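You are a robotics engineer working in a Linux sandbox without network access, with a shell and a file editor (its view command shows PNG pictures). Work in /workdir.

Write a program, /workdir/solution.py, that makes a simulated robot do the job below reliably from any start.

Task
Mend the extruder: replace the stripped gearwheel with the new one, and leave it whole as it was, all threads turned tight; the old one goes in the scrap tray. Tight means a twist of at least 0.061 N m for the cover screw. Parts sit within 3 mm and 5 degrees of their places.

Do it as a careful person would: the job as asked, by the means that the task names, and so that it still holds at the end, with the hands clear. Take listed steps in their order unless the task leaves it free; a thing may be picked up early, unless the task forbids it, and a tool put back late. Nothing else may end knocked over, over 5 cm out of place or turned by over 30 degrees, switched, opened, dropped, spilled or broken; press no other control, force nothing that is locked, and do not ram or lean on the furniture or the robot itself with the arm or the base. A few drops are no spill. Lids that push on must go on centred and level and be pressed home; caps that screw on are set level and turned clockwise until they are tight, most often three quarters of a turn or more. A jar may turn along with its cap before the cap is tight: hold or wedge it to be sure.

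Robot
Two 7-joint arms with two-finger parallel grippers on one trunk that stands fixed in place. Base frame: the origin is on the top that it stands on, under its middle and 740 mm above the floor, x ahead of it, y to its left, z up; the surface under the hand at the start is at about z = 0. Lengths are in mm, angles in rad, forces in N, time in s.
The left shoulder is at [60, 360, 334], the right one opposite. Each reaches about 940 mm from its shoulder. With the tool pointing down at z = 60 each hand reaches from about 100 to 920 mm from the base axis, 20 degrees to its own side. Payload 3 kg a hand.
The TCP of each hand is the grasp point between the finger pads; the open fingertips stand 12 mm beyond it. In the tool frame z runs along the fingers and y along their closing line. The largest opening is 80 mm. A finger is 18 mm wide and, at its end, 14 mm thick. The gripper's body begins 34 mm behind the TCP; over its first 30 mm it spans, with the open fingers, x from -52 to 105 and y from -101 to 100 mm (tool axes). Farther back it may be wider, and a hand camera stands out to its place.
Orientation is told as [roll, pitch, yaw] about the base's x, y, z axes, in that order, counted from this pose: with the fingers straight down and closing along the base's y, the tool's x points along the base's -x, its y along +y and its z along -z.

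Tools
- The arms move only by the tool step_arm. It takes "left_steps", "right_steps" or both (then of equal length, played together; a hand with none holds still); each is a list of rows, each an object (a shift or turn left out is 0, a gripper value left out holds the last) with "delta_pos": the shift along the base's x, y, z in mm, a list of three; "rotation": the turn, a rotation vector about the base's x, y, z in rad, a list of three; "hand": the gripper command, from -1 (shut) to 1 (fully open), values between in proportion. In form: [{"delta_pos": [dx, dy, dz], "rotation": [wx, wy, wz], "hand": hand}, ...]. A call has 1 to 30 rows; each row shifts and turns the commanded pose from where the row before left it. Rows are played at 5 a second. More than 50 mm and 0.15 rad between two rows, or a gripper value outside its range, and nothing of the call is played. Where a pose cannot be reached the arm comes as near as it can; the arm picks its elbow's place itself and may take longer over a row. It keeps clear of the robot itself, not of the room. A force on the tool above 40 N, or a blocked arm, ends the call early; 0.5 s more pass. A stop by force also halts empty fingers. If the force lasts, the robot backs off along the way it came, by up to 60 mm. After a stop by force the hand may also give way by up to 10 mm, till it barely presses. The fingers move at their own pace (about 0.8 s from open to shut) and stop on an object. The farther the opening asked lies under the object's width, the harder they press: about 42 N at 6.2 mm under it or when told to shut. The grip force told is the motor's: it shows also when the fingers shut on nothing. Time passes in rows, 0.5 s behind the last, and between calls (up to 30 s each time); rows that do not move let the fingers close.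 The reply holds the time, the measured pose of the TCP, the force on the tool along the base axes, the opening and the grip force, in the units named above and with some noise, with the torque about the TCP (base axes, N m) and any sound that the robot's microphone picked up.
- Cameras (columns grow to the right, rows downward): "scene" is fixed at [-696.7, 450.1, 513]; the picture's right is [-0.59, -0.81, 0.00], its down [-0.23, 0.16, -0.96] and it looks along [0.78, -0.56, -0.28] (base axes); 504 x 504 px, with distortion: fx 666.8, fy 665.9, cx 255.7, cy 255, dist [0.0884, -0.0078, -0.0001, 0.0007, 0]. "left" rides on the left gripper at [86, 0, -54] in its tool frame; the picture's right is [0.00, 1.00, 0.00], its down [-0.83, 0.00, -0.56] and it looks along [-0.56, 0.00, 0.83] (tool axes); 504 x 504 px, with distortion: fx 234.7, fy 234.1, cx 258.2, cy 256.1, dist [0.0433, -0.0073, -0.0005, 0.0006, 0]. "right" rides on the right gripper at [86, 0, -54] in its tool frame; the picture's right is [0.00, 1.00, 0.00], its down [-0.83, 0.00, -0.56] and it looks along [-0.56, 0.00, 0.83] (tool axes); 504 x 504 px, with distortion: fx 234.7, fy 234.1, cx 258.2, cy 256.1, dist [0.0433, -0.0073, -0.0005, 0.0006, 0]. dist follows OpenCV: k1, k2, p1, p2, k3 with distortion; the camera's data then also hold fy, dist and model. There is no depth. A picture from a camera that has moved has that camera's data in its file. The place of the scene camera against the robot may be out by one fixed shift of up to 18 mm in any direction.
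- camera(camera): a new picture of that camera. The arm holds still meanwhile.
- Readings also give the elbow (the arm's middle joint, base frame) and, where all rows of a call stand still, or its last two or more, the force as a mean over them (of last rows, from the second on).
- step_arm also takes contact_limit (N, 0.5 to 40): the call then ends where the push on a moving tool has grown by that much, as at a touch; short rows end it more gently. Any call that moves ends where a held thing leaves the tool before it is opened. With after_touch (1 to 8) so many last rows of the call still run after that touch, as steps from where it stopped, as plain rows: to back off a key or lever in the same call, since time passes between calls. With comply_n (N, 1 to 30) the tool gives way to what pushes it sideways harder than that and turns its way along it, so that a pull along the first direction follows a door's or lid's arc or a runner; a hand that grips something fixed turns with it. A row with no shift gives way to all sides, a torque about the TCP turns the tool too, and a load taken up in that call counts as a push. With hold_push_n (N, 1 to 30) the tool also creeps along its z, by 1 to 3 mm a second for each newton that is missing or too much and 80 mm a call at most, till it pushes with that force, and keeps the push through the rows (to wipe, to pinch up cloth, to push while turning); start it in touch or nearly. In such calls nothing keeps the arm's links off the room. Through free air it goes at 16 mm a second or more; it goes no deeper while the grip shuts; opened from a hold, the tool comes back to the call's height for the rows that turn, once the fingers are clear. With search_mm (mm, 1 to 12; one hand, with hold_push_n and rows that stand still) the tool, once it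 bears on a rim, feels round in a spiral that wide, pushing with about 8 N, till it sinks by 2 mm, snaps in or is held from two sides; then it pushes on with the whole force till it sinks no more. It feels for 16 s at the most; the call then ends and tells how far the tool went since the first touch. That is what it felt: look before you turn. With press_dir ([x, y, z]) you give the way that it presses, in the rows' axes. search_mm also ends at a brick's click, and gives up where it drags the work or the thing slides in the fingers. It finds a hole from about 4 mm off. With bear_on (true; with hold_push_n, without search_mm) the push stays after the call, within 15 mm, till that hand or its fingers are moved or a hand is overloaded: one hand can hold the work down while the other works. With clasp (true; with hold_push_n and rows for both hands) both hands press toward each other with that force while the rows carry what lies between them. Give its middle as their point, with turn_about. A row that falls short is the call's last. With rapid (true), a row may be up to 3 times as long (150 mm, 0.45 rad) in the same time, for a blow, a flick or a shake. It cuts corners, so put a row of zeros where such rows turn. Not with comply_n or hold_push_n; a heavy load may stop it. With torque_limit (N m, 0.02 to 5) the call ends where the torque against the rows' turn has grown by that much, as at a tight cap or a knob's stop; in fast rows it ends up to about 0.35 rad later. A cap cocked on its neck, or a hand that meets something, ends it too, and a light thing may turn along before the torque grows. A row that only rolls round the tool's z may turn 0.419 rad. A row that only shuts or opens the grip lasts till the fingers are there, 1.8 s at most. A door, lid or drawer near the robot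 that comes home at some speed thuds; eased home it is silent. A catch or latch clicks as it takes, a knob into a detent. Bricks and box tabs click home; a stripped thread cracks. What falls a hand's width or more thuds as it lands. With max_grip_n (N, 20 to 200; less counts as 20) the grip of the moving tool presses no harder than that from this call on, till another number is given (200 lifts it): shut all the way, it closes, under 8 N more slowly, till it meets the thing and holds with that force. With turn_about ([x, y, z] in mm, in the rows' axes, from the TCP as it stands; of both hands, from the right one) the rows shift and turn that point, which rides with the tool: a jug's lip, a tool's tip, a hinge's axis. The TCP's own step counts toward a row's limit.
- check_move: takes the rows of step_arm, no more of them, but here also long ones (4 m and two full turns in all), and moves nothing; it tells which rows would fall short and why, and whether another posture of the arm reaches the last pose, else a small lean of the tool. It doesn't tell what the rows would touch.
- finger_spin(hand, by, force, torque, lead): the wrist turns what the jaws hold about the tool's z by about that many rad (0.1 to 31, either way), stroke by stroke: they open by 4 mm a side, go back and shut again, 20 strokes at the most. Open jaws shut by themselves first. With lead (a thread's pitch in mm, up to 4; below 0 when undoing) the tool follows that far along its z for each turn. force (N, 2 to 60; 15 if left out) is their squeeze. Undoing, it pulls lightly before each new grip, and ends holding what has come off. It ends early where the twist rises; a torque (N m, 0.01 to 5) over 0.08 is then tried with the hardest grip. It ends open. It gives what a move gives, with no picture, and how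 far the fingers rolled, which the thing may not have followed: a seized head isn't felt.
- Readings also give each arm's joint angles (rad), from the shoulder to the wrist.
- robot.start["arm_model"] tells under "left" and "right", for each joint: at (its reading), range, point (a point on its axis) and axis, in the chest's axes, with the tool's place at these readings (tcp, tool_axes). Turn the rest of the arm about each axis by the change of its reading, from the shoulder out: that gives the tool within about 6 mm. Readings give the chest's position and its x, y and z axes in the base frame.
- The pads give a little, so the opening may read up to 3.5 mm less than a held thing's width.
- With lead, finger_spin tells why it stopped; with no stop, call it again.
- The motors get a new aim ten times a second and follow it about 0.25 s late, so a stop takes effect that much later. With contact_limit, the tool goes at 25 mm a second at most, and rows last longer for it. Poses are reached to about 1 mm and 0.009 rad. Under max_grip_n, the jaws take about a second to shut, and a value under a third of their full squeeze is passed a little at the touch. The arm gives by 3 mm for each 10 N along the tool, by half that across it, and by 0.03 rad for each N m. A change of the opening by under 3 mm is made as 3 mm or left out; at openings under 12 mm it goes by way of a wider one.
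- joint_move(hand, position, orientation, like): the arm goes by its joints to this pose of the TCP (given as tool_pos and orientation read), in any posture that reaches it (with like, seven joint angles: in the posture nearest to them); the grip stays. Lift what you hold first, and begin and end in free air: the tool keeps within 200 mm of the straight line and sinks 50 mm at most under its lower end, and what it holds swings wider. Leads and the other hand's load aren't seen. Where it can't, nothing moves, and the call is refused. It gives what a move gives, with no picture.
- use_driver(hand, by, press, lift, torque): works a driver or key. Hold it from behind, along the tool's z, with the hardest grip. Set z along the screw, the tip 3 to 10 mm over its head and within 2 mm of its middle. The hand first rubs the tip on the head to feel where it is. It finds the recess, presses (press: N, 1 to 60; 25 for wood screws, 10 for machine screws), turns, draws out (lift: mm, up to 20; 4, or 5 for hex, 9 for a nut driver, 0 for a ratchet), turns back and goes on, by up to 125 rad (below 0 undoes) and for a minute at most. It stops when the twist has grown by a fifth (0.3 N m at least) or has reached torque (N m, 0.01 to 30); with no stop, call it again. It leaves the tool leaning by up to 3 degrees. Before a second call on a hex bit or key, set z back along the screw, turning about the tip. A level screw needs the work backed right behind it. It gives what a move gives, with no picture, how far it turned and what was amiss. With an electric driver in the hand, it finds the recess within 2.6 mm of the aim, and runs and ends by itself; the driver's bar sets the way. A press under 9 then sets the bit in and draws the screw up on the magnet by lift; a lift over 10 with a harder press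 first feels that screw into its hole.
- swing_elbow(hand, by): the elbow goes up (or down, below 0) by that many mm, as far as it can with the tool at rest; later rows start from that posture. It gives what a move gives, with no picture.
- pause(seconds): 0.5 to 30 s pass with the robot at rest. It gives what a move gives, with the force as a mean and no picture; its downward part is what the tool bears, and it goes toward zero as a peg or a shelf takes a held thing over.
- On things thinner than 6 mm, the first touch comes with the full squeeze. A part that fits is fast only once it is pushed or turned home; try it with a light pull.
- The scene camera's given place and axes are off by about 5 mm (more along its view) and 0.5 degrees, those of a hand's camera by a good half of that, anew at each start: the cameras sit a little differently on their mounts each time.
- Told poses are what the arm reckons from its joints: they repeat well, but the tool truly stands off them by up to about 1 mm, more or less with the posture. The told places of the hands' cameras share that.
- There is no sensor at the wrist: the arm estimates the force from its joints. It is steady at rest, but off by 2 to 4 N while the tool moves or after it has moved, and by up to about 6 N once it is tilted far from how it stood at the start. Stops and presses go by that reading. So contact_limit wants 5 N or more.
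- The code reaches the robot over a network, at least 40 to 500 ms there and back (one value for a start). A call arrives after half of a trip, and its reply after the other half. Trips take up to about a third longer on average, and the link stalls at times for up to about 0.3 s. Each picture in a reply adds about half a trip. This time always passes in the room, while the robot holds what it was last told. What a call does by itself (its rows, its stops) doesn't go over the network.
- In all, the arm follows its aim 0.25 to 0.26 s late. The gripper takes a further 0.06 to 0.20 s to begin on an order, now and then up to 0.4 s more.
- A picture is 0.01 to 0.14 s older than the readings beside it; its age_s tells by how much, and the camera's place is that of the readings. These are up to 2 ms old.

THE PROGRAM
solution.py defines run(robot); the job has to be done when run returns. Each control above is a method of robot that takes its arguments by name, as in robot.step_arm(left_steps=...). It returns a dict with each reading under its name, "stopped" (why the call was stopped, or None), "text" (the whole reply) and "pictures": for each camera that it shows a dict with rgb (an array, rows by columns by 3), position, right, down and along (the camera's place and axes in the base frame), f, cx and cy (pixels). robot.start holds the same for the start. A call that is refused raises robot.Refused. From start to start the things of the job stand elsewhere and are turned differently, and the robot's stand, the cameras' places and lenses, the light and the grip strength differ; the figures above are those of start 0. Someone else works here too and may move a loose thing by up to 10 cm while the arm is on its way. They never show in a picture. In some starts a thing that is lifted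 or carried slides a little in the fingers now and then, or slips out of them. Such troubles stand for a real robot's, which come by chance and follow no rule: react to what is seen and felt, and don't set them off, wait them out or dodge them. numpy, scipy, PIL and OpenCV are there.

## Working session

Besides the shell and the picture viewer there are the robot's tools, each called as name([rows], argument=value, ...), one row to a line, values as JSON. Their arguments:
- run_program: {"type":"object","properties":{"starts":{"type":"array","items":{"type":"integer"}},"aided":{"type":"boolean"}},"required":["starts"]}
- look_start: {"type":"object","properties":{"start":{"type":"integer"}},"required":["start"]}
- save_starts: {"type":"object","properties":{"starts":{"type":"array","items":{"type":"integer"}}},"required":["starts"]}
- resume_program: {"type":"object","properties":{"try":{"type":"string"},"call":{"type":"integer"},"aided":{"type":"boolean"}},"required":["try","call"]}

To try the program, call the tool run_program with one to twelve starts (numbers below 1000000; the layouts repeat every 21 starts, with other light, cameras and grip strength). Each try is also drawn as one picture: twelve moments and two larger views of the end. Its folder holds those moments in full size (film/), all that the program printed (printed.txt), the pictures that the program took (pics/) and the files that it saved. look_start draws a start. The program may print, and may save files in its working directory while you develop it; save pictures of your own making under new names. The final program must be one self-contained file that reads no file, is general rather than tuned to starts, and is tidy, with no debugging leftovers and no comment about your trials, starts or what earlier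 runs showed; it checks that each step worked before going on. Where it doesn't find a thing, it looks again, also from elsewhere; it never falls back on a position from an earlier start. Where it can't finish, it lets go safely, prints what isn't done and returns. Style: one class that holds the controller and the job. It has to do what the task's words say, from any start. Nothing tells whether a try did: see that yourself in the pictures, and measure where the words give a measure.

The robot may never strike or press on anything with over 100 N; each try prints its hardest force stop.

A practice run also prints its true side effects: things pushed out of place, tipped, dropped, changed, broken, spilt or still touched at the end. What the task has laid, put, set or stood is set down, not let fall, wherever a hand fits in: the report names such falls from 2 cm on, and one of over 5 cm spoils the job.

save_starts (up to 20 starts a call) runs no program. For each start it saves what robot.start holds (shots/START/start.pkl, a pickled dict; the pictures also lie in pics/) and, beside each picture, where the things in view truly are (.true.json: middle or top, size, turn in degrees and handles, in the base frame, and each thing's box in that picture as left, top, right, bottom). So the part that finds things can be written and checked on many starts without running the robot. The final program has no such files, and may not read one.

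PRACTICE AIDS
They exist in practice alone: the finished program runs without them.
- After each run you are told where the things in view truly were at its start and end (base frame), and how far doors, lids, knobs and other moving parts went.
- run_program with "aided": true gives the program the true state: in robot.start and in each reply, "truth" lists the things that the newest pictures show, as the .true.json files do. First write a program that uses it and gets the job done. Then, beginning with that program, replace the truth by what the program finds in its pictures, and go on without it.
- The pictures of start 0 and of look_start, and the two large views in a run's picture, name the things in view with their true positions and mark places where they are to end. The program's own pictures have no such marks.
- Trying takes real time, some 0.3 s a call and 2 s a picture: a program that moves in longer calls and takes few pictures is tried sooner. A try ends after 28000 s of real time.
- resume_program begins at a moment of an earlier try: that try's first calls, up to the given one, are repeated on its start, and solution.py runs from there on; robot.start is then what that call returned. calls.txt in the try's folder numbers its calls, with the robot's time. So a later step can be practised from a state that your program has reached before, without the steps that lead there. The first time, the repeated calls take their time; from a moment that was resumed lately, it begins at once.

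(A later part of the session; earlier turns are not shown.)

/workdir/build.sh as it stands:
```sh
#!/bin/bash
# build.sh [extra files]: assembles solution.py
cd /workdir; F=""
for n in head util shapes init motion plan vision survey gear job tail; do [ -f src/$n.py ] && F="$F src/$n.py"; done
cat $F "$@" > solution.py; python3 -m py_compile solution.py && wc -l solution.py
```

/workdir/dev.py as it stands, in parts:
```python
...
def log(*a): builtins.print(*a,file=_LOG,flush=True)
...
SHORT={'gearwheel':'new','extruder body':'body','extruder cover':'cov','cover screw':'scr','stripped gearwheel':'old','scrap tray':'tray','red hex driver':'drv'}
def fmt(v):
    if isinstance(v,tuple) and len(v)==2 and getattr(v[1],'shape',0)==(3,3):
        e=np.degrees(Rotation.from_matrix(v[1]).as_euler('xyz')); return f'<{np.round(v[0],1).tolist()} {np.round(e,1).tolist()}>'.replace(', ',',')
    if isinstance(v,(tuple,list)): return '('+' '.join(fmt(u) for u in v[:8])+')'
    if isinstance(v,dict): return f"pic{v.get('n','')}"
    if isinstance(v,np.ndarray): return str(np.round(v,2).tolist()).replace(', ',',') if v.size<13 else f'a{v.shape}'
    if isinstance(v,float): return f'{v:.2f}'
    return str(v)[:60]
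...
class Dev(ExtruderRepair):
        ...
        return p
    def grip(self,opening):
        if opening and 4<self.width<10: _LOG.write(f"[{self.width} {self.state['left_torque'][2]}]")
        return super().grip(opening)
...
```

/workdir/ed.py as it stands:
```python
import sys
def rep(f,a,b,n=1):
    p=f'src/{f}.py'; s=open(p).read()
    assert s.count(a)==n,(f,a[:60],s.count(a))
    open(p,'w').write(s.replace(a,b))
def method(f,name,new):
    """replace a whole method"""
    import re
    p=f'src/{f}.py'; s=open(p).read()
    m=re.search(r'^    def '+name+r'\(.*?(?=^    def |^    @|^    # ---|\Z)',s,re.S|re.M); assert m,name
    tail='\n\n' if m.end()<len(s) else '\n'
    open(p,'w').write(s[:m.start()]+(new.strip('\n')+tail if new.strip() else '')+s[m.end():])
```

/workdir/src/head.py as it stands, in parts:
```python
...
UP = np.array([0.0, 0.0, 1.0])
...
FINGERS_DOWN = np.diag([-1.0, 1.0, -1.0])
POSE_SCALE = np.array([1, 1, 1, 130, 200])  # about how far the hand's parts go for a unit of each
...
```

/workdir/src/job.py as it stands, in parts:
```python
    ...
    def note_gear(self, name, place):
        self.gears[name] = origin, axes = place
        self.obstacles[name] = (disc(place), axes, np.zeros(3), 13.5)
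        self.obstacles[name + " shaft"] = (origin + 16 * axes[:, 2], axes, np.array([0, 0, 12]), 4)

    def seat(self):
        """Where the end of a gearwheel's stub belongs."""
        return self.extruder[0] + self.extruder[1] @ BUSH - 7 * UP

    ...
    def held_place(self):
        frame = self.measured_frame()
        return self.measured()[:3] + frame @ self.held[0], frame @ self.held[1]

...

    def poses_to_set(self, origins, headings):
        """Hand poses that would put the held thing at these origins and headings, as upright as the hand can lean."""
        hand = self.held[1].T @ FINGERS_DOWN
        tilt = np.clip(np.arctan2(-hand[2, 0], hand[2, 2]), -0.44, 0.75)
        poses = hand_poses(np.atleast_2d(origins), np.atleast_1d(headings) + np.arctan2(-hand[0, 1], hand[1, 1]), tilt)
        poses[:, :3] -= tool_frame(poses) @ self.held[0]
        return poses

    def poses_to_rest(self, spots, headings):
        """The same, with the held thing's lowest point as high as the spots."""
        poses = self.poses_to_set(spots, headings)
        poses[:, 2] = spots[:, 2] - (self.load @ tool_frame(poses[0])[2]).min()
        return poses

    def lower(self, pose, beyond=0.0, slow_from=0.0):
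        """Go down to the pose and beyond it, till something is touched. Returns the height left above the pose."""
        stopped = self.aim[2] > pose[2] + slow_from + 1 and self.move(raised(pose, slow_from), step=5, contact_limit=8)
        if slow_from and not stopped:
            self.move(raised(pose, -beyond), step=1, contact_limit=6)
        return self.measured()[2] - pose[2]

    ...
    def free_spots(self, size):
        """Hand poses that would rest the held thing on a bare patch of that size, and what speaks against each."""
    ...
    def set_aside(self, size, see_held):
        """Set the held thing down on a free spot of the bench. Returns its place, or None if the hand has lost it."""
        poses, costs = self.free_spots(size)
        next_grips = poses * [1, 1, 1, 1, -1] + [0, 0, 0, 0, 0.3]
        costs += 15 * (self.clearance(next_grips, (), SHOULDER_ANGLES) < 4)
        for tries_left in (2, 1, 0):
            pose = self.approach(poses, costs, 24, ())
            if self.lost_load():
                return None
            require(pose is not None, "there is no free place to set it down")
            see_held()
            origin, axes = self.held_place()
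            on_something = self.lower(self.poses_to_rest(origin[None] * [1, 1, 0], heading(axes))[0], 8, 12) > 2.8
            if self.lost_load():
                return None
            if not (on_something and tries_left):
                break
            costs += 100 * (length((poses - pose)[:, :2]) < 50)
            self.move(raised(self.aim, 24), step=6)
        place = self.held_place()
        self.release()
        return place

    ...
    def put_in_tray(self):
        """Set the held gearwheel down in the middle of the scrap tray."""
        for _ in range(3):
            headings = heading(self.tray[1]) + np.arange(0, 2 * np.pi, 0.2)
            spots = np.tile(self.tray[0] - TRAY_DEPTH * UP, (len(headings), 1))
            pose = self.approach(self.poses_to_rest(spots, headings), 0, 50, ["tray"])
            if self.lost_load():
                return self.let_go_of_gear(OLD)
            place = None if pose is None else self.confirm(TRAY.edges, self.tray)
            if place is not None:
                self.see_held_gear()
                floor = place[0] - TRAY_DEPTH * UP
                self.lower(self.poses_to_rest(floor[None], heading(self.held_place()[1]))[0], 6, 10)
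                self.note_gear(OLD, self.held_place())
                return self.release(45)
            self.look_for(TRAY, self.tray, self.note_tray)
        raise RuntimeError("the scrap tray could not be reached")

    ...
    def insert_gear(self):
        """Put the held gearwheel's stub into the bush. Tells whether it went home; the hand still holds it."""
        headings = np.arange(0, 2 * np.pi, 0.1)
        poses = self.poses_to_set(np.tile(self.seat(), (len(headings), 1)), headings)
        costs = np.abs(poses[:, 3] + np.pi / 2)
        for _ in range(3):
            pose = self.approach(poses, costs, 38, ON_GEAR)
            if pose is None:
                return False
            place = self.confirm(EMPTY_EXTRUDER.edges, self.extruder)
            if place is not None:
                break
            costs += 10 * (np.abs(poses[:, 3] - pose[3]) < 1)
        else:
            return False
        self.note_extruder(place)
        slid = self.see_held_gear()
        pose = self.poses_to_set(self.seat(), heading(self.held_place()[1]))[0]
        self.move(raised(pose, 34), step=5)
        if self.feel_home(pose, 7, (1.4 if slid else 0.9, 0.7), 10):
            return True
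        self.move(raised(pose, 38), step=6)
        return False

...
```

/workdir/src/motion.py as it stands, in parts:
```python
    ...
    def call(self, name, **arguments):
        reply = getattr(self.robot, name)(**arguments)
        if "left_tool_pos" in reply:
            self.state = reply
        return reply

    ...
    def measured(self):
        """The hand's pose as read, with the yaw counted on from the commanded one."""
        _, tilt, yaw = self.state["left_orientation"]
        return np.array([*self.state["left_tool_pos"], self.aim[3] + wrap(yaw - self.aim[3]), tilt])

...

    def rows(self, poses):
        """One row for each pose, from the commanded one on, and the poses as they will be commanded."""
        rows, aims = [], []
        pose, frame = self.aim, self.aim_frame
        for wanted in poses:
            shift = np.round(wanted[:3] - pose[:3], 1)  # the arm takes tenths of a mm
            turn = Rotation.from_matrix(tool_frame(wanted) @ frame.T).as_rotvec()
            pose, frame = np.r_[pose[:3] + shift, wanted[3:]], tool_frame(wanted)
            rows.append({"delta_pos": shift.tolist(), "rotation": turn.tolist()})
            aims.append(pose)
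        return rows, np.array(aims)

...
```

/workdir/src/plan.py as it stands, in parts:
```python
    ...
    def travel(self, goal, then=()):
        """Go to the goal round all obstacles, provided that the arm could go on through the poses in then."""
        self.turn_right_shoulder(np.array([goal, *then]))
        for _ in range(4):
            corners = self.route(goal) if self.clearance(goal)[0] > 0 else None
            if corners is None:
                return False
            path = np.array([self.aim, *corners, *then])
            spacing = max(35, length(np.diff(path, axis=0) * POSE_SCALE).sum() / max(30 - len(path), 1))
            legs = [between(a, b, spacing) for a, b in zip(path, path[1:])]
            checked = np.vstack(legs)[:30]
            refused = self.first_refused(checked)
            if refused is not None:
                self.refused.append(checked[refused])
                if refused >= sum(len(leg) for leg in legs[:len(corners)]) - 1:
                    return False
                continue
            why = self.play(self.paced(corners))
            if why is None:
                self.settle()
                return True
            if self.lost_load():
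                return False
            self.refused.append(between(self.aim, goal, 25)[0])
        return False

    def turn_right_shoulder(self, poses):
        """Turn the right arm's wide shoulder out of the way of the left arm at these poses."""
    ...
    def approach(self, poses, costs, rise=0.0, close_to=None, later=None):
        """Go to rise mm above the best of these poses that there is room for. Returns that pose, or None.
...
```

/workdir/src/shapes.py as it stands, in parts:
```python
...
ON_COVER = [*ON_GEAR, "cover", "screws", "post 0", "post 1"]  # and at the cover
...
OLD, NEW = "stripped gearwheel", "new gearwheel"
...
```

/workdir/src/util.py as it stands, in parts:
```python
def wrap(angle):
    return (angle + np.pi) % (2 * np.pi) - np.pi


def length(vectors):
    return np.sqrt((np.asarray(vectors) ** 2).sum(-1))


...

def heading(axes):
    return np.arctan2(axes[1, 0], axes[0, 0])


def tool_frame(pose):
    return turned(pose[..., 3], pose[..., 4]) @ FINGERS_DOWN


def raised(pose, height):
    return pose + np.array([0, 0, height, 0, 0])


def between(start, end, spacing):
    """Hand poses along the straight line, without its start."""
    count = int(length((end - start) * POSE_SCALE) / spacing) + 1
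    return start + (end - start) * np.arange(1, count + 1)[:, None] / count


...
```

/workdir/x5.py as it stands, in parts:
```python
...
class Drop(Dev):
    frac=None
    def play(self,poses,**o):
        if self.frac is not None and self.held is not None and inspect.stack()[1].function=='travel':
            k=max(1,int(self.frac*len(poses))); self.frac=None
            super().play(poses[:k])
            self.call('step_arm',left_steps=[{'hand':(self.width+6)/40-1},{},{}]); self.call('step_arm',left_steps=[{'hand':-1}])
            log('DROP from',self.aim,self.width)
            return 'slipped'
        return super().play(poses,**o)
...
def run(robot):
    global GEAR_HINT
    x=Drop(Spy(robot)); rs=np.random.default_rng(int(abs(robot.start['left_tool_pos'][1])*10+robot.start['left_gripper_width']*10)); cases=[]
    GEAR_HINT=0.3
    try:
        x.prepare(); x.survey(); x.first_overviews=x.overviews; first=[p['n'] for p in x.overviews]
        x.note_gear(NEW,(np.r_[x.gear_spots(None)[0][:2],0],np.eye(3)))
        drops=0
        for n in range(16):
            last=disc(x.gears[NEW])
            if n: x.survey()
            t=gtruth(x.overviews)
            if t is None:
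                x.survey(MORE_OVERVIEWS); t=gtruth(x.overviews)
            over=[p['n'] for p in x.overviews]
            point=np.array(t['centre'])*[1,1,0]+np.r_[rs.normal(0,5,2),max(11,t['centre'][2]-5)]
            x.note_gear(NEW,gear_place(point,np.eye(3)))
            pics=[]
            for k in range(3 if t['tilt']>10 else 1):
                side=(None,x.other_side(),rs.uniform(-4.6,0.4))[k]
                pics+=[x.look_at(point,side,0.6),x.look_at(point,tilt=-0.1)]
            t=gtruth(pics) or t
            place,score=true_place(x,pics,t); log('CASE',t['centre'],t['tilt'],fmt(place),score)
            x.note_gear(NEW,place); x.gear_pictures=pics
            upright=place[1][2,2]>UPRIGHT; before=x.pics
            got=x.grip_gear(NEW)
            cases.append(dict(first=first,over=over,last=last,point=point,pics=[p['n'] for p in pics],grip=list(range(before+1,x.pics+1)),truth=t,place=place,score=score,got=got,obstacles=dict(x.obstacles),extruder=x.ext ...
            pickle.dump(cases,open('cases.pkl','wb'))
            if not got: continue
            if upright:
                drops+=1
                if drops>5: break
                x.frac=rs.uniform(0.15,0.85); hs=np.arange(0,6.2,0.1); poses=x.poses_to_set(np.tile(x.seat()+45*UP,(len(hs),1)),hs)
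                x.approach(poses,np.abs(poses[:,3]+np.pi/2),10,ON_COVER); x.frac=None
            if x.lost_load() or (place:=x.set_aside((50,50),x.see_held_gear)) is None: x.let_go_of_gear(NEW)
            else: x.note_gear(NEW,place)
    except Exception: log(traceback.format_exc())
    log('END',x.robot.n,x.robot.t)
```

View /workdir/tmp/m.png

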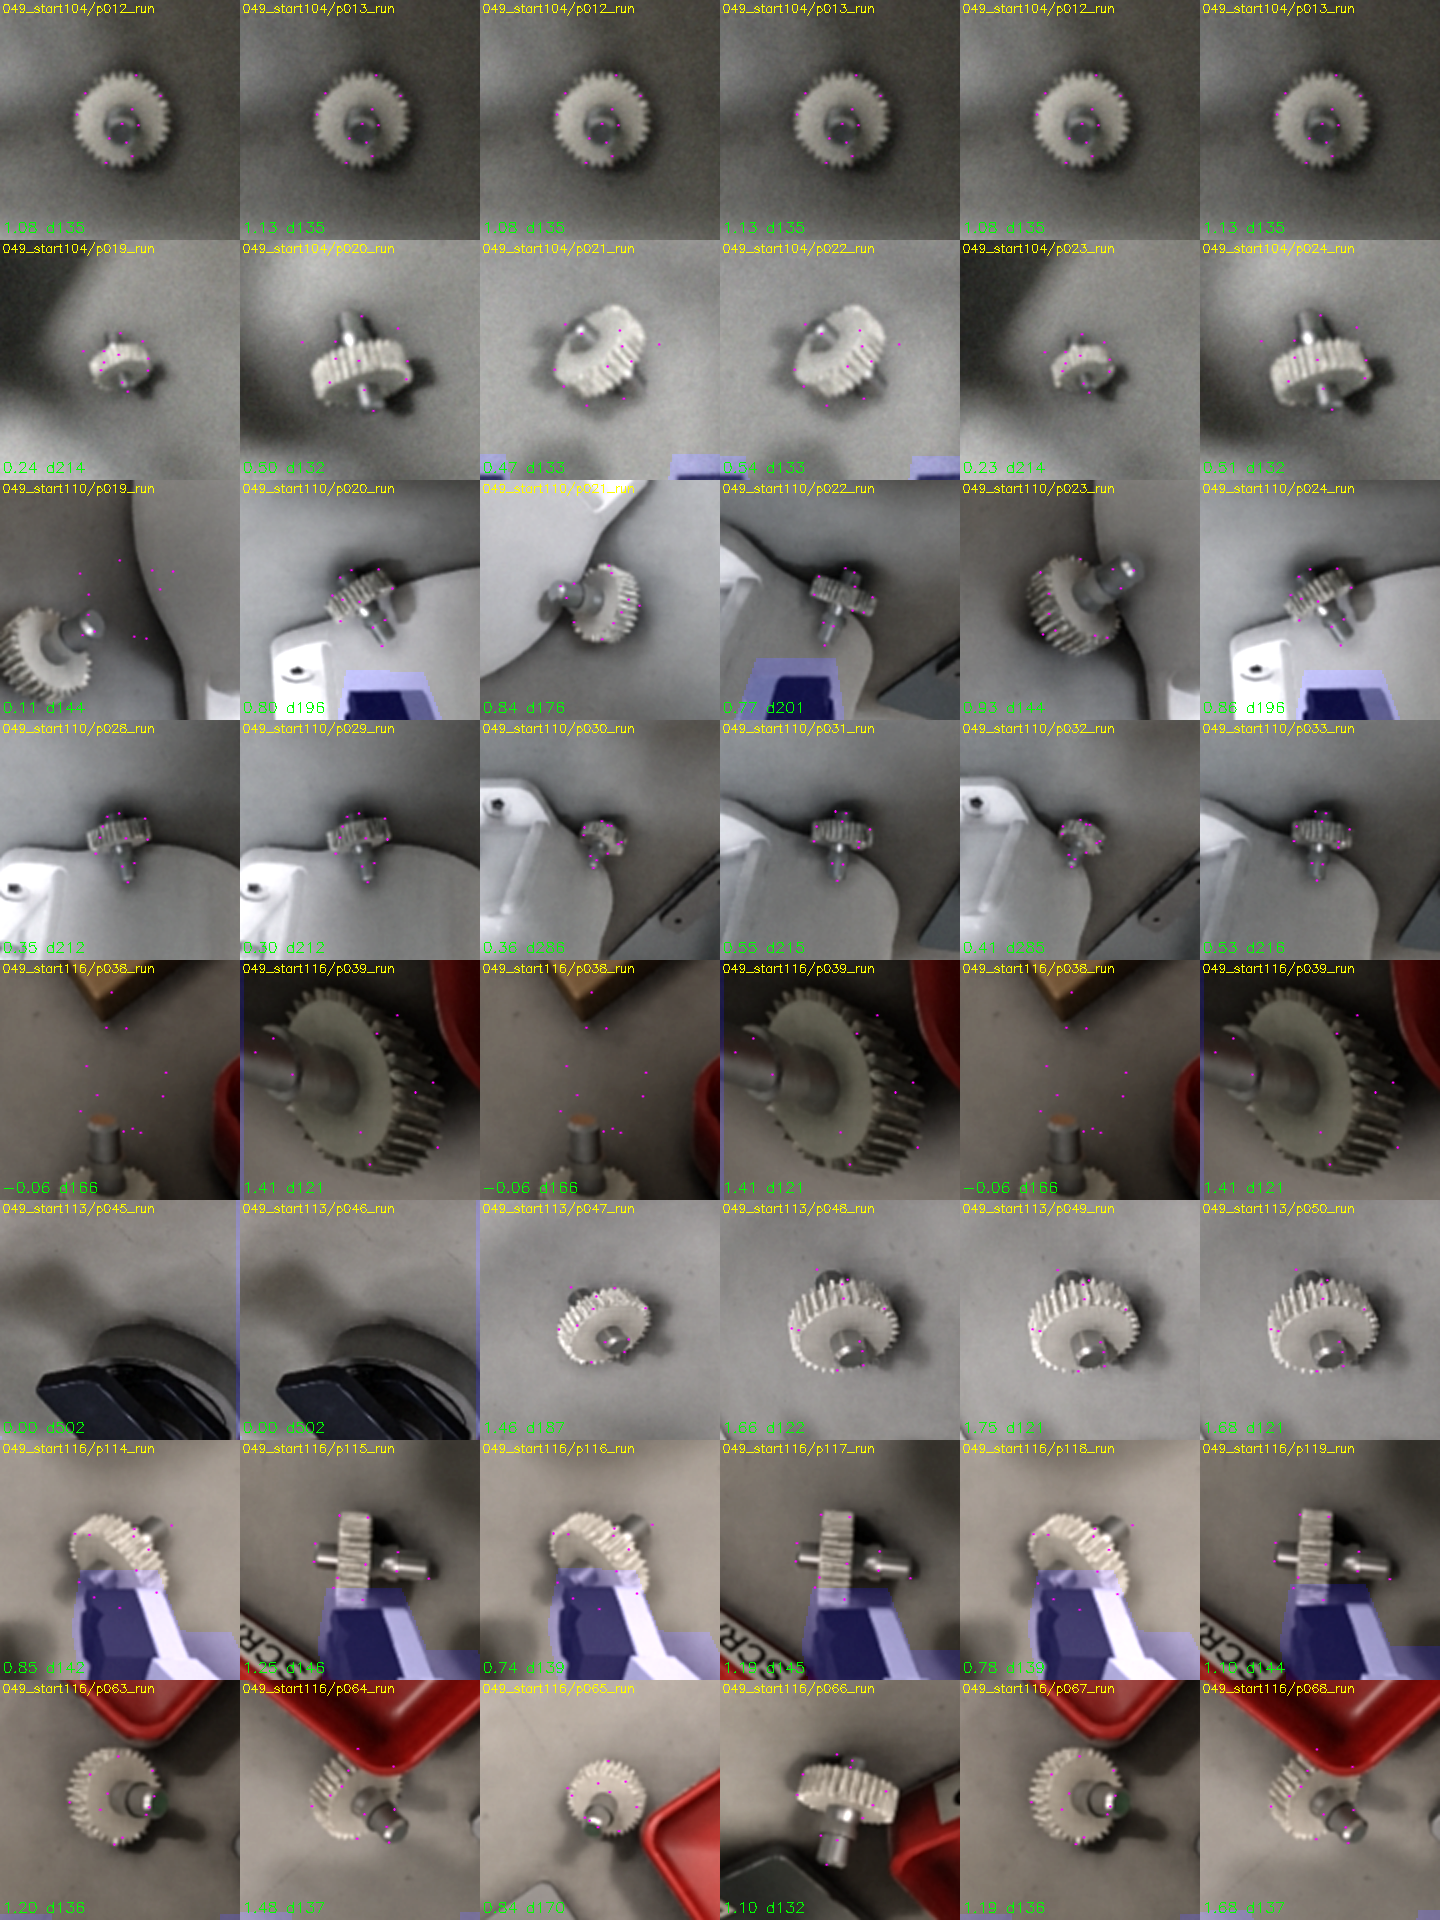

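```bash
cd /workdir && python3 - <<'EOF'
from ed import *
rep('util','''def heading(axes):
    return np.arctan2(axes[1, 0], axes[0, 0])''','''def heading(axes):
    """The yaw of a frame, however far it leans about its y."""
    return np.arctan2(-axes[0, 1], axes[1, 1])''')
rep('job','''np.atleast_1d(headings) + np.arctan2(-hand[0, 1], hand[1, 1]), tilt)''','''np.atleast_1d(headings) + heading(hand), tilt)''')
rep('job','''    def poses_to_set(self, origins, headings):''','''    def held_heading(self):
        """The heading at which the held thing is set without a turn of the hand."""
        return self.aim[3] - heading(self.held[1].T @ FINGERS_DOWN)

    def poses_to_set(self, origins, headings):''')
rep('job','''            origin, axes = self.held_place()
            on_something = self.lower(self.poses_to_rest(origin[None] * [1, 1, 0], heading(axes))[0], 8, 12) > 2.8
''','''            below = self.held_place()[0] * [1, 1, 0]
            on_something = self.lower(self.poses_to_rest(below[None], self.held_heading())[0], 8, 12) > 2.8
''')
rep('job','''self.poses_to_rest(floor[None], heading(self.held_place()[1]))[0]''','''self.poses_to_rest(floor[None], self.held_heading())[0]''')
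rep('job','''self.poses_to_set(self.seat(), heading(self.held_place()[1]))[0]''','''self.poses_to_set(self.seat(), self.held_heading())[0]''')
rep('motion','''            if why is None:
                self.aim, self.aim_frame = aims[-1], tool_frame(aims[-1])
                continue
            line = np.vstack([between(a, b, 0.1) for a, b in zip([self.aim, *aims], aims)])
            off = line - self.measured()
            off[:, 3] = wrap(off[:, 3])
            self.aim = line[length(off * POSE_SCALE).argmin()]
            self.aim_frame = tool_frame(self.aim)
''','''            if why is None and self.distances_to(aims)[-1] < 20:
                self.aim, self.aim_frame = aims[-1], tool_frame(aims[-1])
                continue
            why = why or "the hand fell short"
            line = np.vstack([between(a, b, 0.1) for a, b in zip([self.aim, *aims], aims)])
            self.aim = line[self.distances_to(line).argmin()]
            self.aim_frame = tool_frame(self.aim)
''')
rep('motion','''    def rows(self, poses):''','''    def distances_to(self, poses):
        off = poses - self.measured()
        return length(np.c_[off[:, :3], wrap(off[:, 3:])] * POSE_SCALE)

    def rows(self, poses):''')
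EOF
python3 - <<'EOF'
s=open('/workdir/dev.py').read()
s=s.replace('''    def grip(self,opening):''','''    def play(self,poses,**o):
        r=super().play(poses,**o); d=self.distances_to(self.aim[None])[0]
        if d>6 or r=='the hand fell short': log('  SHORT',round(d,1),str(r)[:40],fmt(self.aim),fmt(self.measured()),self.state['text'][:0 if r!='the hand fell short' else 900].replace(chr(10),' '))
        return r
    def grip(self,opening):''')
open('/workdir/dev.py','w').write(s)
s=open('/workdir/x5.py').read()
s=s.replace("for n in range(16):","for n in range(15):")
s=s.replace('''                x.frac=rs.uniform(0.15,0.85); hs=np.arange(0,6.2,0.1); poses=x.poses_to_set(np.tile(x.seat()+45*UP,(len(hs),1)),hs)
                x.approach(poses,np.abs(poses[:,3]+np.pi/2),10,ON_COVER); x.frac=None
''','''                poses,costs=x.free_spots((90,90)); poses=raised(poses,rs.uniform(25,70)); poses[:,4]+=rs.choice([-1,1])*rs.uniform(0.5,1.0); poses[:,4]=poses[:,4].clip(-0.9,1.1)
                x.frac=1.0; x.approach(poses,costs+rs.uniform(0,8,len(costs)),0); x.frac=None; x.call('pause',seconds=4)
''')
s=s.replace('''        x.note_gear(NEW,(np.r_''','''        x.call('pause',seconds=1)
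        x.note_gear(NEW,(np.r_''')
s=s.replace("range(3 if t['tilt']>10 else 1)","range(2 if t['tilt']>10 else 1)").replace("if drops>5","if drops>7")
s=s.replace('''            if not got: continue
''','''            if not got:
                fails+=1
                if fails>3: break
                continue
''').replace("drops=0","drops=fails=0")
open('/workdir/x5.py','w').write(s)
EOF
grep -n "heading(" src/*.py | cut -c1-150; ./build.sh dev.py x5.py
```

```text
src/job.py:144:    def held_heading(self):
src/job.py:146:        return self.aim[3] - heading(self.held[1].T @ FINGERS_DOWN)
src/job.py:152:        poses = hand_poses(np.atleast_2d(origins), np.atleast_1d(headings) + heading(hand), tilt)
src/job.py:196:        headings = heading(self.extruder[1]) + np.arange(8) * np.pi / 4
src/job.py:224:            on_something = self.lower(self.poses_to_rest(below[None], self.held_heading())[0], 8, 12) > 2.8
src/job.py:243:        sides = heading(self.extruder[1]) + np.pi * np.arange(-2.5, 2)
src/job.py:411:        pose = self.poses_to_set(self.extruder[0], heading(self.extruder[1]))[0]
src/job.py:440:            off, turn = place[0] - self.extruder[0], wrap(heading(place[1]) - heading(self.extruder[1]))
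src/job.py:451:                self.note_closed((np.r_[origin[:2], COVER_TOP], turned(heading(axes))))
src/job.py:528:                return self.note_cover((np.r_[place[0][:2], COVER_LEGS], turned(heading(place[1]))))
src/job.py:532:            self.note_cover((np.r_[origin[:2], COVER_TOP + 3 if over_body else COVER_LEGS], turned(heading(axes))))
src/job.py:553:            if well_held and self.approach(self.poses_to_set(origin, heading(axes)), 0, 28, ON_COVER) is not None:
src/job.py:628:        options = grid(heading(axes) + np.arange(40) * np.pi / 20, tilts, [0])
src/job.py:629:        aside = options[:, 0] - heading(axes)
src/job.py:654:            axes = turned(heading(hand), np.arctan2(axes[:, 2] @ hand[:, 0], axes[2, 2]))
src/job.py:700:            headings = heading(self.tray[1]) + np.arange(0, 2 * np.pi, 0.2)
src/job.py:709:                self.lower(self.poses_to_rest(floor[None], self.held_heading())[0], 6, 10)
src/job.py:743:        pose = self.poses_to_set(self.seat(), self.held_heading())[0]
src/util.py:25:def heading(axes):
1843 solution.py
```

run_program(starts=[104,109,111,114,117,120], aided=true)

```text
start 104: the program ran to its end; ended at 618 s after 246 calls; force stops 0; side effects: none; picture: runs/050_start104/film.png
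truly, at the start (base frame, mm): extruder cover middle [203.0, -155.0, 70.0], turned -90.0 degrees; cover screw middle [203.0, -128.0, 75.0], turned -90.0 degrees; cover screw middle [203.0, -182.0, 75.0], turned -90.0 degrees; stripped gearwheel middle [203.0, -160.0, 62.0], turned -90.0 degrees; scrap top [198.0, -5.0, 4.0], turned -90.0 degrees; red hex driver middle [242.0, -349.0, 78.0], turned -89.0 degrees; extruder leaflet middle [416.0, -192.0, 133.0], turned -85.0 degrees; purple knob middle [175.0, -501.0, 10.0], turned -75.0 degrees; brown mailer left lid wing middle [226.0, -602.0, 2.0], turned to 0.0 degrees (shut 90.0, open 0.0); tool stand middle [208.0, -304.0, 23.0], turned -89.0 degrees; mailer leaflet middle [504.0, -710.0, 133.0], turned -90.0 degrees; brown mailer tuck flap middle [310.0, -710.0, 2.0], turned to -0.0 degrees (shut 90.0, open 0.0); brown mailer lid middle [224.0, -710.0, 2.0], turned to -0.0 degrees (shut 90.0, open 0.0); brown mailer back wall middle [136.0, -710.0, 2.0], turned to -0.0 degrees (shut 90.0, open 0.0); brown mailer left outer wall middle [45.0, -582.0, 2.0], turned to 0.0 degrees (shut 90.0, open 0.0); extruder body middle [203.0, -155.0, 37.0], turned -90.0 degrees
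truly, at the end (base frame, mm): gearwheel middle [-109.0, -149.0, 14.0], turned 53.0 degrees; extruder cover middle [203.0, -155.0, 70.0], turned -90.0 degrees; cover screw middle [203.0, -128.0, 75.0], turned -90.0 degrees; cover screw middle [203.0, -182.0, 75.0], turned -90.0 degrees; stripped gearwheel middle [203.0, -160.0, 62.0], turned -90.0 degrees; scrap top [198.0, -5.0, 4.0], turned -90.0 degrees; red hex driver middle [242.0, -349.0, 78.0], turned -89.0 degrees; extruder leaflet middle [416.0, -192.0, 133.0], turned -85.0 degrees; extruder body middle [203.0, -155.0, 37.0], turned -90.0 degrees; tool stand middle [208.0, -304.0, 23.0], turned -89.0 degrees; scrap tray middle [198.0, -5.0, 13.0], turned -90.0 degrees; blue hex driver middle [313.0, 140.0, 83.0], turned -90.0 degrees
truly, parts that move: brown mailer left lid wing turns from 90 (shut) to 0 (open) degrees: 0 at the start, 0 to 0 on the way, 0 at the end; brown mailer tuck flap turns from 90 (shut) to 0 (open) degrees: -0 at the start, -0 to -0 on the way, -0 at the end; brown mailer lid turns from 90 (shut) to 0 (open) degrees: -0 at the start, -0 to -0 on the way, -0 at the end; brown mailer back wall turns from 90 (shut) to 0 (open) degrees: -0 at the start, -0 to -0 on the way, -0 at the end; brown mailer left outer wall turns from 90 (shut) to 0 (open) degrees: 0 at the start, 0 to 0 on the way, 0 at the end; light switch rocker turns from -7 (shut) to 7 (open) degrees: 7 at the start, 7 to 7 on the way, 7 at the end; brown mailer left inner wall turns from 90 (shut) to 0 (open) degrees: 0 at the start, 0 to 0 on the way, 0 at the end; brown mailer left wall top turns from 90 (shut) to 0 (open) degrees: 0 at the start, 0 to 0 on the way, 0 at the end

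start 109: the program ran to its end; ended at 722 s after 340 calls; force stops 0; side effects: none; picture: runs/050_start109/film.png
truly, at the start (base frame, mm): gearwheel middle [314.0, -334.0, 16.0], turned 3.0 degrees; extruder cover middle [253.0, -205.0, 70.0], turned -90.0 degrees; cover screw middle [253.0, -178.0, 75.0], turned -90.0 degrees; cover screw middle [253.0, -232.0, 75.0], turned -90.0 degrees; stripped gearwheel middle [253.0, -210.0, 62.0], turned -90.0 degrees; red hex driver middle [256.0, -420.0, 78.0], turned -90.0 degrees; extruder leaflet middle [499.0, -224.0, 133.0], turned -76.0 degrees; blue hex driver middle [363.0, 90.0, 83.0], turned -90.0 degrees; mailer leaflet middle [554.0, -760.0, 133.0], turned -90.0 degrees; brown mailer left lid wing middle [276.0, -652.0, 2.0], turned to 0.0 degrees (shut 90.0, open 0.0); purple knob middle [225.0, -551.0, 10.0], turned -75.0 degrees; brown mailer tuck flap middle [360.0, -760.0, 2.0], turned to -0.0 degrees (shut 90.0, open 0.0); tool stand middle [223.0, -374.0, 23.0], turned -90.0 degrees; brown mailer lid middle [275.0, -760.0, 2.0], turned to -0.0 degrees (shut 90.0, open 0.0); scrap tray middle [248.0, -55.0, 13.0], turned -90.0 degrees; fan grille middle [258.0, 105.0, 16.0], turned -90.0 degrees
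truly, at the end (base frame, mm): gearwheel middle [76.0, -255.0, 11.0], turned 97.0 degrees; extruder cover middle [253.0, -205.0, 70.0], turned -90.0 degrees; cover screw middle [253.0, -178.0, 75.0], turned -90.0 degrees; cover screw middle [253.0, -232.0, 75.0], turned -90.0 degrees; stripped gearwheel middle [253.0, -210.0, 62.0], turned -90.0 degrees; extruder body middle [253.0, -205.0, 37.0], turned -90.0 degrees; tool stand middle [223.0, -374.0, 23.0], turned -90.0 degrees; scrap tray middle [249.0, -55.0, 13.0], turned -89.0 degrees; red hex driver middle [256.0, -420.0, 78.0], turned -90.0 degrees; fan grille middle [258.0, 105.0, 16.0], turned -90.0 degrees; brown mailer left inner wall middle [95.0, -568.0, 2.0], turned to 0.0 degrees (shut 90.0, open 0.0); purple knob middle [225.0, -551.0, 10.0], turned -75.0 degrees; extruder leaflet middle [499.0, -224.0, 133.0], turned -76.0 degrees; blue hex driver middle [363.0, 90.0, 83.0], turned -90.0 degrees; brown mailer left wall top middle [95.0, -600.0, 2.0], turned to 0.0 degrees (shut 90.0, open 0.0); cowl screw middle [253.0, 179.0, 17.0], turned -90.0 degrees
truly, parts that move: brown mailer left lid wing turns from 90 (shut) to 0 (open) degrees: 0 at the start, 0 to 0 on the way, 0 at the end; brown mailer tuck flap turns from 90 (shut) to 0 (open) degrees: -0 at the start, -0 to -0 on the way, -0 at the end; brown mailer lid turns from 90 (shut) to 0 (open) degrees: -0 at the start, -0 to -0 on the way, -0 at the end; brown mailer left inner wall turns from 90 (shut) to 0 (open) degrees: 0 at the start, 0 to 0 on the way, 0 at the end; brown mailer left wall top turns from 90 (shut) to 0 (open) degrees: 0 at the start, 0 to 0 on the way, 0 at the end; brown mailer left back ear turns from 90 (shut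) to 0 (open) degrees: 0 at the start, 0 to 0 on the way, 0 at the end; brown mailer front wall turns from 90 (shut) to 0 (open) degrees: 0 at the start, 0 to 0 on the way, 0 at the end; brown mailer right inner wall turns from 90 (shut) to 0 (open) degrees: 0 at the start, 0 to 0 on the way, 0 at the end

start 111: the program ran to its end; ended at 1101 s after 421 calls; force stops 0; side effects: ex gear is still touched; picture: runs/050_start111/film.png
truly, at the start (base frame, mm): gearwheel middle [318.0, -357.0, 16.0], turned 18.0 degrees; extruder cover middle [253.0, -205.0, 70.0], turned -90.0 degrees; cover screw middle [253.0, -178.0, 75.0], turned -90.0 degrees; cover screw middle [253.0, -232.0, 75.0], turned -90.0 degrees; stripped gearwheel middle [253.0, -210.0, 62.0], turned -90.0 degrees; scrap top [248.0, -55.0, 4.0], turned -90.0 degrees; red hex driver middle [270.0, -441.0, 78.0], turned -88.0 degrees; extruder leaflet middle [478.0, -230.0, 133.0], turned -84.0 degrees; tool stand middle [235.0, -396.0, 23.0], turned -88.0 degrees; purple knob middle [225.0, -551.0, 10.0], turned -75.0 degrees; brown mailer left lid wing middle [276.0, -652.0, 2.0], turned to 0.0 degrees (shut 90.0, open 0.0); brown mailer left back ear middle [184.0, -638.0, 2.0], turned to 0.0 degrees (shut 90.0, open 0.0); brown mailer left inner wall middle [95.0, -568.0, 2.0], turned to 0.0 degrees (shut 90.0, open 0.0); extruder body middle [253.0, -205.0, 37.0], turned -90.0 degrees; brown mailer left wall top middle [95.0, -600.0, 2.0], turned to 0.0 degrees (shut 90.0, open 0.0); brown mailer left outer wall middle [95.0, -632.0, 2.0], turned to 0.0 degrees (shut 90.0, open 0.0)
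truly, at the end (base frame, mm): gearwheel middle [-60.0, -199.0, 39.0], turned -45.0 degrees; extruder cover middle [253.0, -205.0, 70.0], turned -90.0 degrees; cover screw middle [253.0, -178.0, 75.0], turned -90.0 degrees; cover screw middle [253.0, -232.0, 75.0], turned -90.0 degrees; stripped gearwheel middle [253.0, -210.0, 62.0], turned -90.0 degrees; scrap top [248.0, -55.0, 4.0], turned -90.0 degrees; extruder body middle [253.0, -205.0, 37.0], turned -90.0 degrees; scrap tray middle [248.0, -55.0, 13.0], turned -90.0 degrees; tool stand middle [235.0, -396.0, 23.0], turned -88.0 degrees; red hex driver middle [270.0, -441.0, 78.0], turned -88.0 degrees
truly, parts that move: brown mailer left lid wing turns from 90 (shut) to 0 (open) degrees: 0 at the start, 0 to 0 on the way, 0 at the end; brown mailer left back ear turns from 90 (shut) to 0 (open) degrees: 0 at the start, 0 to 0 on the way, 0 at the end; brown mailer left inner wall turns from 90 (shut) to 0 (open) degrees: 0 at the start, 0 to 0 on the way, 0 at the end; brown mailer left wall top turns from 90 (shut) to 0 (open) degrees: 0 at the start, 0 to 0 on the way, 0 at the end; brown mailer left outer wall turns from 90 (shut) to 0 (open) degrees: 0 at the start, 0 to 0 on the way, 0 at the end; brown mailer right inner wall turns from 90 (shut) to 0 (open) degrees: 0 at the start, 0 to 0 on the way, 0 at the end; brown mailer right front ear turns from 90 (shut) to 0 (open) degrees: -0 at the start, -0 to -0 on the way, -0 at the end; brown mailer right outer wall turns from 90 (shut) to 0 (open) degrees: 0 at the start, 0 to 0 on the way, 0 at the end

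start 114: the program ran to its end; ended at 375 s after 155 calls; force stops 0; side effects: none; picture: runs/050_start114/film.png
truly, at the start (base frame, mm): gearwheel middle [282.0, -164.0, 16.0], turned -180.0 degrees; extruder cover middle [203.0, -155.0, 70.0], turned -90.0 degrees; cover screw middle [203.0, -128.0, 75.0], turned -90.0 degrees; cover screw middle [203.0, -182.0, 75.0], turned -90.0 degrees; scrap top [198.0, -5.0, 4.0], turned -90.0 degrees; mailer leaflet middle [504.0, -710.0, 133.0], turned -90.0 degrees; red hex driver middle [229.0, -364.0, 78.0], turned -85.0 degrees; extruder leaflet middle [421.0, -198.0, 133.0], turned -90.0 degrees; brown mailer left lid wing middle [226.0, -602.0, 2.0], turned to 0.0 degrees (shut 90.0, open 0.0); brown mailer tuck flap middle [310.0, -710.0, 2.0], turned to -0.0 degrees (shut 90.0, open 0.0); purple knob middle [175.0, -501.0, 10.0], turned -75.0 degrees; brown mailer lid middle [225.0, -710.0, 2.0], turned to -0.0 degrees (shut 90.0, open 0.0); blue hex driver middle [313.0, 140.0, 83.0], turned -90.0 degrees
truly, at the end (base frame, mm): gearwheel middle [-5.0, -56.0, 11.0], turned 120.0 degrees; extruder cover middle [203.0, -155.0, 70.0], turned -90.0 degrees; cover screw middle [203.0, -128.0, 75.0], turned -90.0 degrees; scrap top [198.0, -5.0, 4.0], turned -90.0 degrees; extruder body middle [203.0, -155.0, 37.0], turned -90.0 degrees; scrap tray middle [198.0, -5.0, 13.0], turned -90.0 degrees; tool stand middle [192.0, -321.0, 23.0], turned -85.0 degrees; red hex driver middle [229.0, -364.0, 78.0], turned -85.0 degrees; brown mailer right inner wall middle [45.0, -902.0, 2.0], turned to 0.0 degrees (shut 90.0, open 0.0); brown mailer right wall top middle [45.0, -870.0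, 2.0], turned to 0.0 degrees (shut 90.0, open 0.0); blue pulley middle [175.0, -918.0, 10.0], turned -90.0 degrees; brown mailer right outer wall middle [45.0, -837.0, 2.0], turned to 0.0 degrees (shut 90.0, open 0.0); brown mailer right back ear middle [135.0, -832.0, 2.0], turned to 0.0 degrees (shut 90.0, open 0.0); brown mailer right front ear middle [-44.0, -832.0, 2.0], turned to -0.0 degrees (shut 90.0, open 0.0); fan grille middle [208.0, 155.0, 16.0], turned -90.0 degrees; brown mailer right lid wing middle [226.0, -818.0, 2.0], turned to 0.0 degrees (shut 90.0, open 0.0)
truly, parts that move: brown mailer left lid wing turns from 90 (shut) to 0 (open) degrees: 0 at the start, 0 to 0 on the way, 0 at the end; brown mailer tuck flap turns from 90 (shut) to 0 (open) degrees: -0 at the start, -0 to -0 on the way, -0 at the end; brown mailer lid turns from 90 (shut) to 0 (open) degrees: -0 at the start, -0 to -0 on the way, -0 at the end; brown mailer left inner wall turns from 90 (shut) to 0 (open) degrees: 0 at the start, 0 to 0 on the way, 0 at the end; brown mailer left wall top turns from 90 (shut) to 0 (open) degrees: 0 at the start, 0 to 0 on the way, 0 at the end; brown mailer right lid wing turns from 90 (shut) to 0 (open) degrees: 0 at the start, 0 to 0 on the way, 0 at the end; brown mailer right inner wall turns from 90 (shut) to 0 (open) degrees: 0 at the start, 0 to 0 on the way, 0 at the end; brown mailer right wall top turns from 90 (shut) to 0 (open) degrees: 0 at the start, 0 to 0 on the way, 0 at the end

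start 117: the program ran to its end; ended at 165 s after 122 calls; force stops 0; side effects: ph board was pushed out of place; ex gear is still touched; picture: runs/050_start117/film.png
truly, at the start (base frame, mm): gearwheel middle [346.0, -366.0, 16.0], turned -31.0 degrees; extruder cover middle [253.0, -205.0, 70.0], turned -90.0 degrees; cover screw middle [253.0, -178.0, 75.0], turned -90.0 degrees; cover screw middle [253.0, -232.0, 75.0], turned -90.0 degrees; stripped gearwheel middle [253.0, -210.0, 62.0], turned -90.0 degrees; red hex driver middle [241.0, -405.0, 78.0], turned -70.0 degrees; extruder leaflet middle [507.0, -207.0, 133.0], turned -99.0 degrees; blue hex driver middle [363.0, 90.0, 83.0], turned -90.0 degrees; purple knob middle [225.0, -551.0, 10.0], turned -75.0 degrees; tool stand middle [194.0, -373.0, 23.0], turned -70.0 degrees; brown mailer left lid wing middle [276.0, -652.0, 2.0], turned to 0.0 degrees (shut 90.0, open 0.0); print head leaflet middle [532.0, 335.0, 133.0], turned -90.0 degrees; mailer leaflet middle [554.0, -760.0, 133.0], turned -90.0 degrees; extruder body middle [253.0, -205.0, 37.0], turned -90.0 degrees
truly, at the end (base frame, mm): gearwheel middle [347.0, -106.0, 65.0], turned 19.0 degrees; extruder cover middle [253.0, -205.0, 70.0], turned -90.0 degrees; cover screw middle [253.0, -178.0, 75.0], turned -90.0 degrees; scrap top [250.0, -63.0, 4.0], turned -93.0 degrees; scrap tray middle [250.0, -63.0, 13.0], turned -93.0 degrees; extruder body middle [253.0, -205.0, 37.0], turned -90.0 degrees; extruder leaflet middle [513.0, -222.0, 133.0], turned -100.0 degrees; tool stand middle [194.0, -373.0, 23.0], turned -70.0 degrees; red hex driver middle [241.0, -405.0, 78.0], turned -70.0 degrees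; print head board middle [344.0, 289.0, 26.0], turned -85.0 degrees
truly, parts that move: brown mailer left lid wing turns from 90 (shut) to 0 (open) degrees: 0 at the start, 0 to 0 on the way, 0 at the end; brown mailer left inner wall turns from 90 (shut) to 0 (open) degrees: 0 at the start, 0 to 0 on the way, 0 at the end; brown mailer left wall top turns from 90 (shut) to 0 (open) degrees: 0 at the start, 0 to 0 on the way, 0 at the end; brown mailer left back ear turns from 90 (shut) to 0 (open) degrees: 0 at the start, 0 to 0 on the way, 0 at the end; brown mailer tuck flap turns from 90 (shut) to 0 (open) degrees: -0 at the start, -0 to -0 on the way, -0 at the end; brown mailer lid turns from 90 (shut) to 0 (open) degrees: -0 at the start, -0 to -0 on the way, -0 at the end

start 120: the program ran to its end; ended at 1163 s after 567 calls; force stops 0; side effects: none; picture: runs/050_start120/film.png
truly, at the start (base frame, mm): gearwheel middle [223.0, -365.0, 20.0], turned -156.0 degrees; extruder cover middle [253.0, -205.0, 70.0], turned -90.0 degrees; stripped gearwheel middle [253.0, -210.0, 62.0], turned -90.0 degrees; scrap top [248.0, -55.0, 4.0], turned -90.0 degrees; extruder leaflet middle [502.0, -215.0, 133.0], turned -91.0 degrees; blue hex driver middle [363.0, 90.0, 83.0], turned -90.0 degrees; scrap tray middle [248.0, -55.0, 13.0], turned -90.0 degrees; extruder body middle [253.0, -205.0, 37.0], turned -90.0 degrees; mailer leaflet middle [554.0, -760.0, 133.0], turned -90.0 degrees; fan grille middle [258.0, 105.0, 16.0], turned -90.0 degrees; front cowl middle [345.0, 205.0, 15.0], turned -90.0 degrees; brown mailer left lid wing middle [276.0, -652.0, 2.0], turned to 0.0 degrees (shut 90.0, open 0.0); tool stand middle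 [226.0, -381.0, 23.0], turned -80.0 degrees; brown mailer tuck flap middle [360.0, -760.0, 2.0], turned to -0.0 degrees (shut 90.0, open 0.0); print head leaflet middle [532.0, 335.0, 133.0], turned -90.0 degrees
truly, at the end (base frame, mm): gearwheel middle [-60.0, -84.0, 14.0], turned 68.0 degrees; extruder cover middle [253.0, -205.0, 70.0], turned -90.0 degrees; stripped gearwheel middle [253.0, -210.0, 62.0], turned -90.0 degrees; scrap top [248.0, -55.0, 4.0], turned -90.0 degrees; scrap tray middle [248.0, -55.0, 13.0], turned -90.0 degrees; extruder body middle [253.0, -205.0, 37.0], turned -90.0 degrees; brown mailer right inner wall middle [95.0, -952.0, 2.0], turned to 0.0 degrees (shut 90.0, open 0.0); brown mailer right wall top middle [95.0, -920.0, 2.0], turned to 0.0 degrees (shut 90.0, open 0.0); brown mailer right outer wall middle [95.0, -887.0, 2.0], turned to 0.0 degrees (shut 90.0, open 0.0); brown mailer right front ear middle [6.0, -882.0, 2.0], turned to -0.0 degrees (shut 90.0, open 0.0); blue pulley middle [225.0, -968.0, 10.0], turned -90.0 degrees; brown mailer right back ear middle [185.0, -882.0, 2.0], turned to 0.0 degrees (shut 90.0, open 0.0); fan grille middle [258.0, 105.0, 16.0], turned -90.0 degrees; tool stand middle [226.0, -382.0, 23.0], turned -80.0 degrees; brown mailer front wall middle [5.0, -760.0, 2.0], turned to 0.0 degrees (shut 90.0, open 0.0); brown mailer middle [95.0, -760.0, 2.0], turned -90.0 degrees
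truly, parts that move: brown mailer left lid wing turns from 90 (shut) to 0 (open) degrees: 0 at the start, 0 to 0 on the way, 0 at the end; brown mailer tuck flap turns from 90 (shut) to 0 (open) degrees: -0 at the start, -0 to -0 on the way, -0 at the end; brown mailer left inner wall turns from 90 (shut) to 0 (open) degrees: 0 at the start, 0 to 0 on the way, 0 at the end; brown mailer left wall top turns from 90 (shut) to 0 (open) degrees: 0 at the start, 0 to 0 on the way, 0 at the end; brown mailer left back ear turns from 90 (shut) to 0 (open) degrees: 0 at the start, 0 to 0 on the way, 0 at the end; brown mailer left outer wall turns from 90 (shut) to 0 (open) degrees: 0 at the start, 0 to 0 on the way, 0 at the end; brown mailer left front ear turns from 90 (shut) to 0 (open) degrees: -0 at the start, -0 to -0 on the way, -0 at the end; brown mailer lid turns from 90 (shut) to 0 (open) degrees: -0 at the start, -0 to -0 on the way, -0 at the end
```

```bash
cd /workdir; cat > cs.sh <<'EOF'
for d in runs/$1_start*; do echo == $d; grep -E 'CASE|DROP|grip_gear +=|set_aside +=|Traceback|Error|force on the tool|SHORT|approach += None' $d/log.txt | grep -v touch | sed -E 's/ +/ /g; s/cpu [0-9]+//; s/\.[0-9]{5,}//; s/(CASE \[[^]]*\] [0-9]+) <[^>]*>/\1/; s/\.0,/,/g; s/\.0\]/]/g; s/set_aside = <\[[^]]*\]/set/; s/grip_gear = /g/; s/approach = None/noroom/' | cut -c1-${W:-110} | tr '\n' ';' | sed 's/CASE/\nCASE/g'; echo; done
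EOF
bash cs.sh 050
```

```text
== runs/050_start104

CASE [98, -106, 16] 0 1;gTrue ;DROP from [ 31.57 -146.02 66.61 0. 0.94] 0.0;noroom ;
CASE [27, -146, 14] 36 1;gTrue ;set [-0.2,-0.2,-134.9]> ;
CASE [76, -202, 16] 0 1;gTrue ;DROP from [ 30.25 -145.94 81.89 -3.13 -0.84] 0.0;noroom ;
CASE [-109, -149, 14] 36 1; noroom ;gFalse ;Traceback (most recent call last):; raise RuntimeError(trouble);RuntimeError: the bench could not be looked over;
== runs/050_start109

CASE [314, -334, 16] 0 1;gTrue ;DROP from [ 110.14 -201.67 68.28 -2.35 -0.74] 0.0;noroom ;
CASE [213, -117, 14] 36 0;gTrue ;set [-0.1,-0.5,0]> ;
CASE [158, -108, 16] 0 1;gTrue ;DROP from [ 110.42 -201.72 81.4 -2.35 -0.76] 0.0;noroom ;
CASE [122, -191, 13] 101 0;gTrue ;set [0.2,-37.5,0.2]> ;
CASE [117, -132, 14] 36 0;gTrue ;set [-0.4,0.2,0.2]> ;
CASE [334, -328, 16] 0 1;gTrue ;DROP from [ 117.99 -210.09 86.93 -2.35 -0.9 ] 0.0;noroom ;
CASE [76, -255, 11] 120 0; noroom ;gFalse ;
CASE [76, -255, 11] 120 0; noroom ;gFalse ;
CASE [76, -255, 11] 120 0; noroom ;gFalse ;
CASE [76, -255, 11] 120 0; noroom ;gFalse ;
== runs/050_start111

CASE [318, -357, 16] 0 1;gTrue ;DROP from [ 110.01 -193.97 81.03 -2.36 -0.64] 0.0;noroom ;
CASE [197, -112, 14] 36 1;gTrue ;set [0.1,-0.1,-0]> ;
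CASE [158, -40, 14] 36 2;gTrue ;set [0.4,-0,-44.8]> ;
CASE [142, -98, 16] 0 2;gTrue ;DROP from [ 126.74 -201.28 89.01 -2.36 -0.75] 0.0;noroom ;
CASE [211, -116, 14] 36 1;gTrue ;set [0.1,-0.1,0.1]> ;
CASE [150, -140, 16] 0 2;gTrue ;DROP from [149.9 -25.32 52.87 -1.57 0.61] 0.0;noroom ;
CASE [154, -6, 11] 120 1;gTrue ;set [-0.1,-49.3,-0.1]> ;
CASE [108, -76, 14] 36 1;gTrue ;set [0.1,-14.7,0]> ;
CASE [25, -169, 14] 35 0;gFalse ;noroom ;noroom ;noroom ;noroom ;
CASE [-59, -199, 14] 36 0;gTrue ; noroom ;Traceback (most recent call last):; raise RuntimeError(trouble);RuntimeError: there is no free place to set it down;
== runs/050_start114

CASE [282, -164, 16] 0 2;gTrue ;DROP from [ 63.86 -123.76 48.81 -3.93 -0.48] 0.0;noroom ;noroom ;noroom ;noroom ;noroom ;
CASE [-5, -56, 11] 120 0; noroom ;gFalse ;noroom ;
CASE [-5, -56, 11] 120 0; noroom ;gFalse ;
CASE [-5, -56, 11] 120 0; noroom ;gFalse ;
CASE [-5, -56, 11] 120 0; noroom ;gFalse ;
== runs/050_start117

CASE [346, -366, 16] 0 1;gTrue ;DROP from [358.46 -50.11 68.97 -3.14 0.61] 0.0;noroom ;
CASE [425, -41, 14] 83 1;gTrue ; noroom ;Traceback (most recent call last):; raise RuntimeError(trouble);RuntimeError: there is no free place to set it down;
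== runs/050_start120

CASE [223, -365, 20] 0 1;gTrue ;DROP from [ 107.16 -196.6 62.95 -2.36 -0.53] 0.0;noroom ;
CASE [151, -153, 14] 36 1;gTrue ;set [0.3,-0.2,-45.4]> ;
CASE [151, -43, 16] 0 1;gTrue ;DROP from [ 135.13 -137.83 50.14 -0. 0.8 ] 0.0;noroom ;
CASE [197, -133, 14] 36 1;gTrue ;set [0.3,-4.4,-0]> ;
CASE [103, -122, 16] 0 2;gTrue ;DROP from [ 332.3 -330.21 90.19 -0. 0.62] 0.0;noroom ;
CASE [268, -321, 13] 134 1;gTrue ;set [-177.8,-81.6,177.2]> ;
CASE [113, -130, 13] 90 0;gTrue ;set [-0.3,-57.8,0]> ;
CASE [41, -78, 14] 36 0;gFalse ;
CASE [-60, -84, 14] 36 1; noroom ;gFalse ;
CASE [-60, -84, 14] 36 1; noroom ;gFalse ;
CASE [-60, -84, 14] 36 1; noroom ;gFalse ;
```

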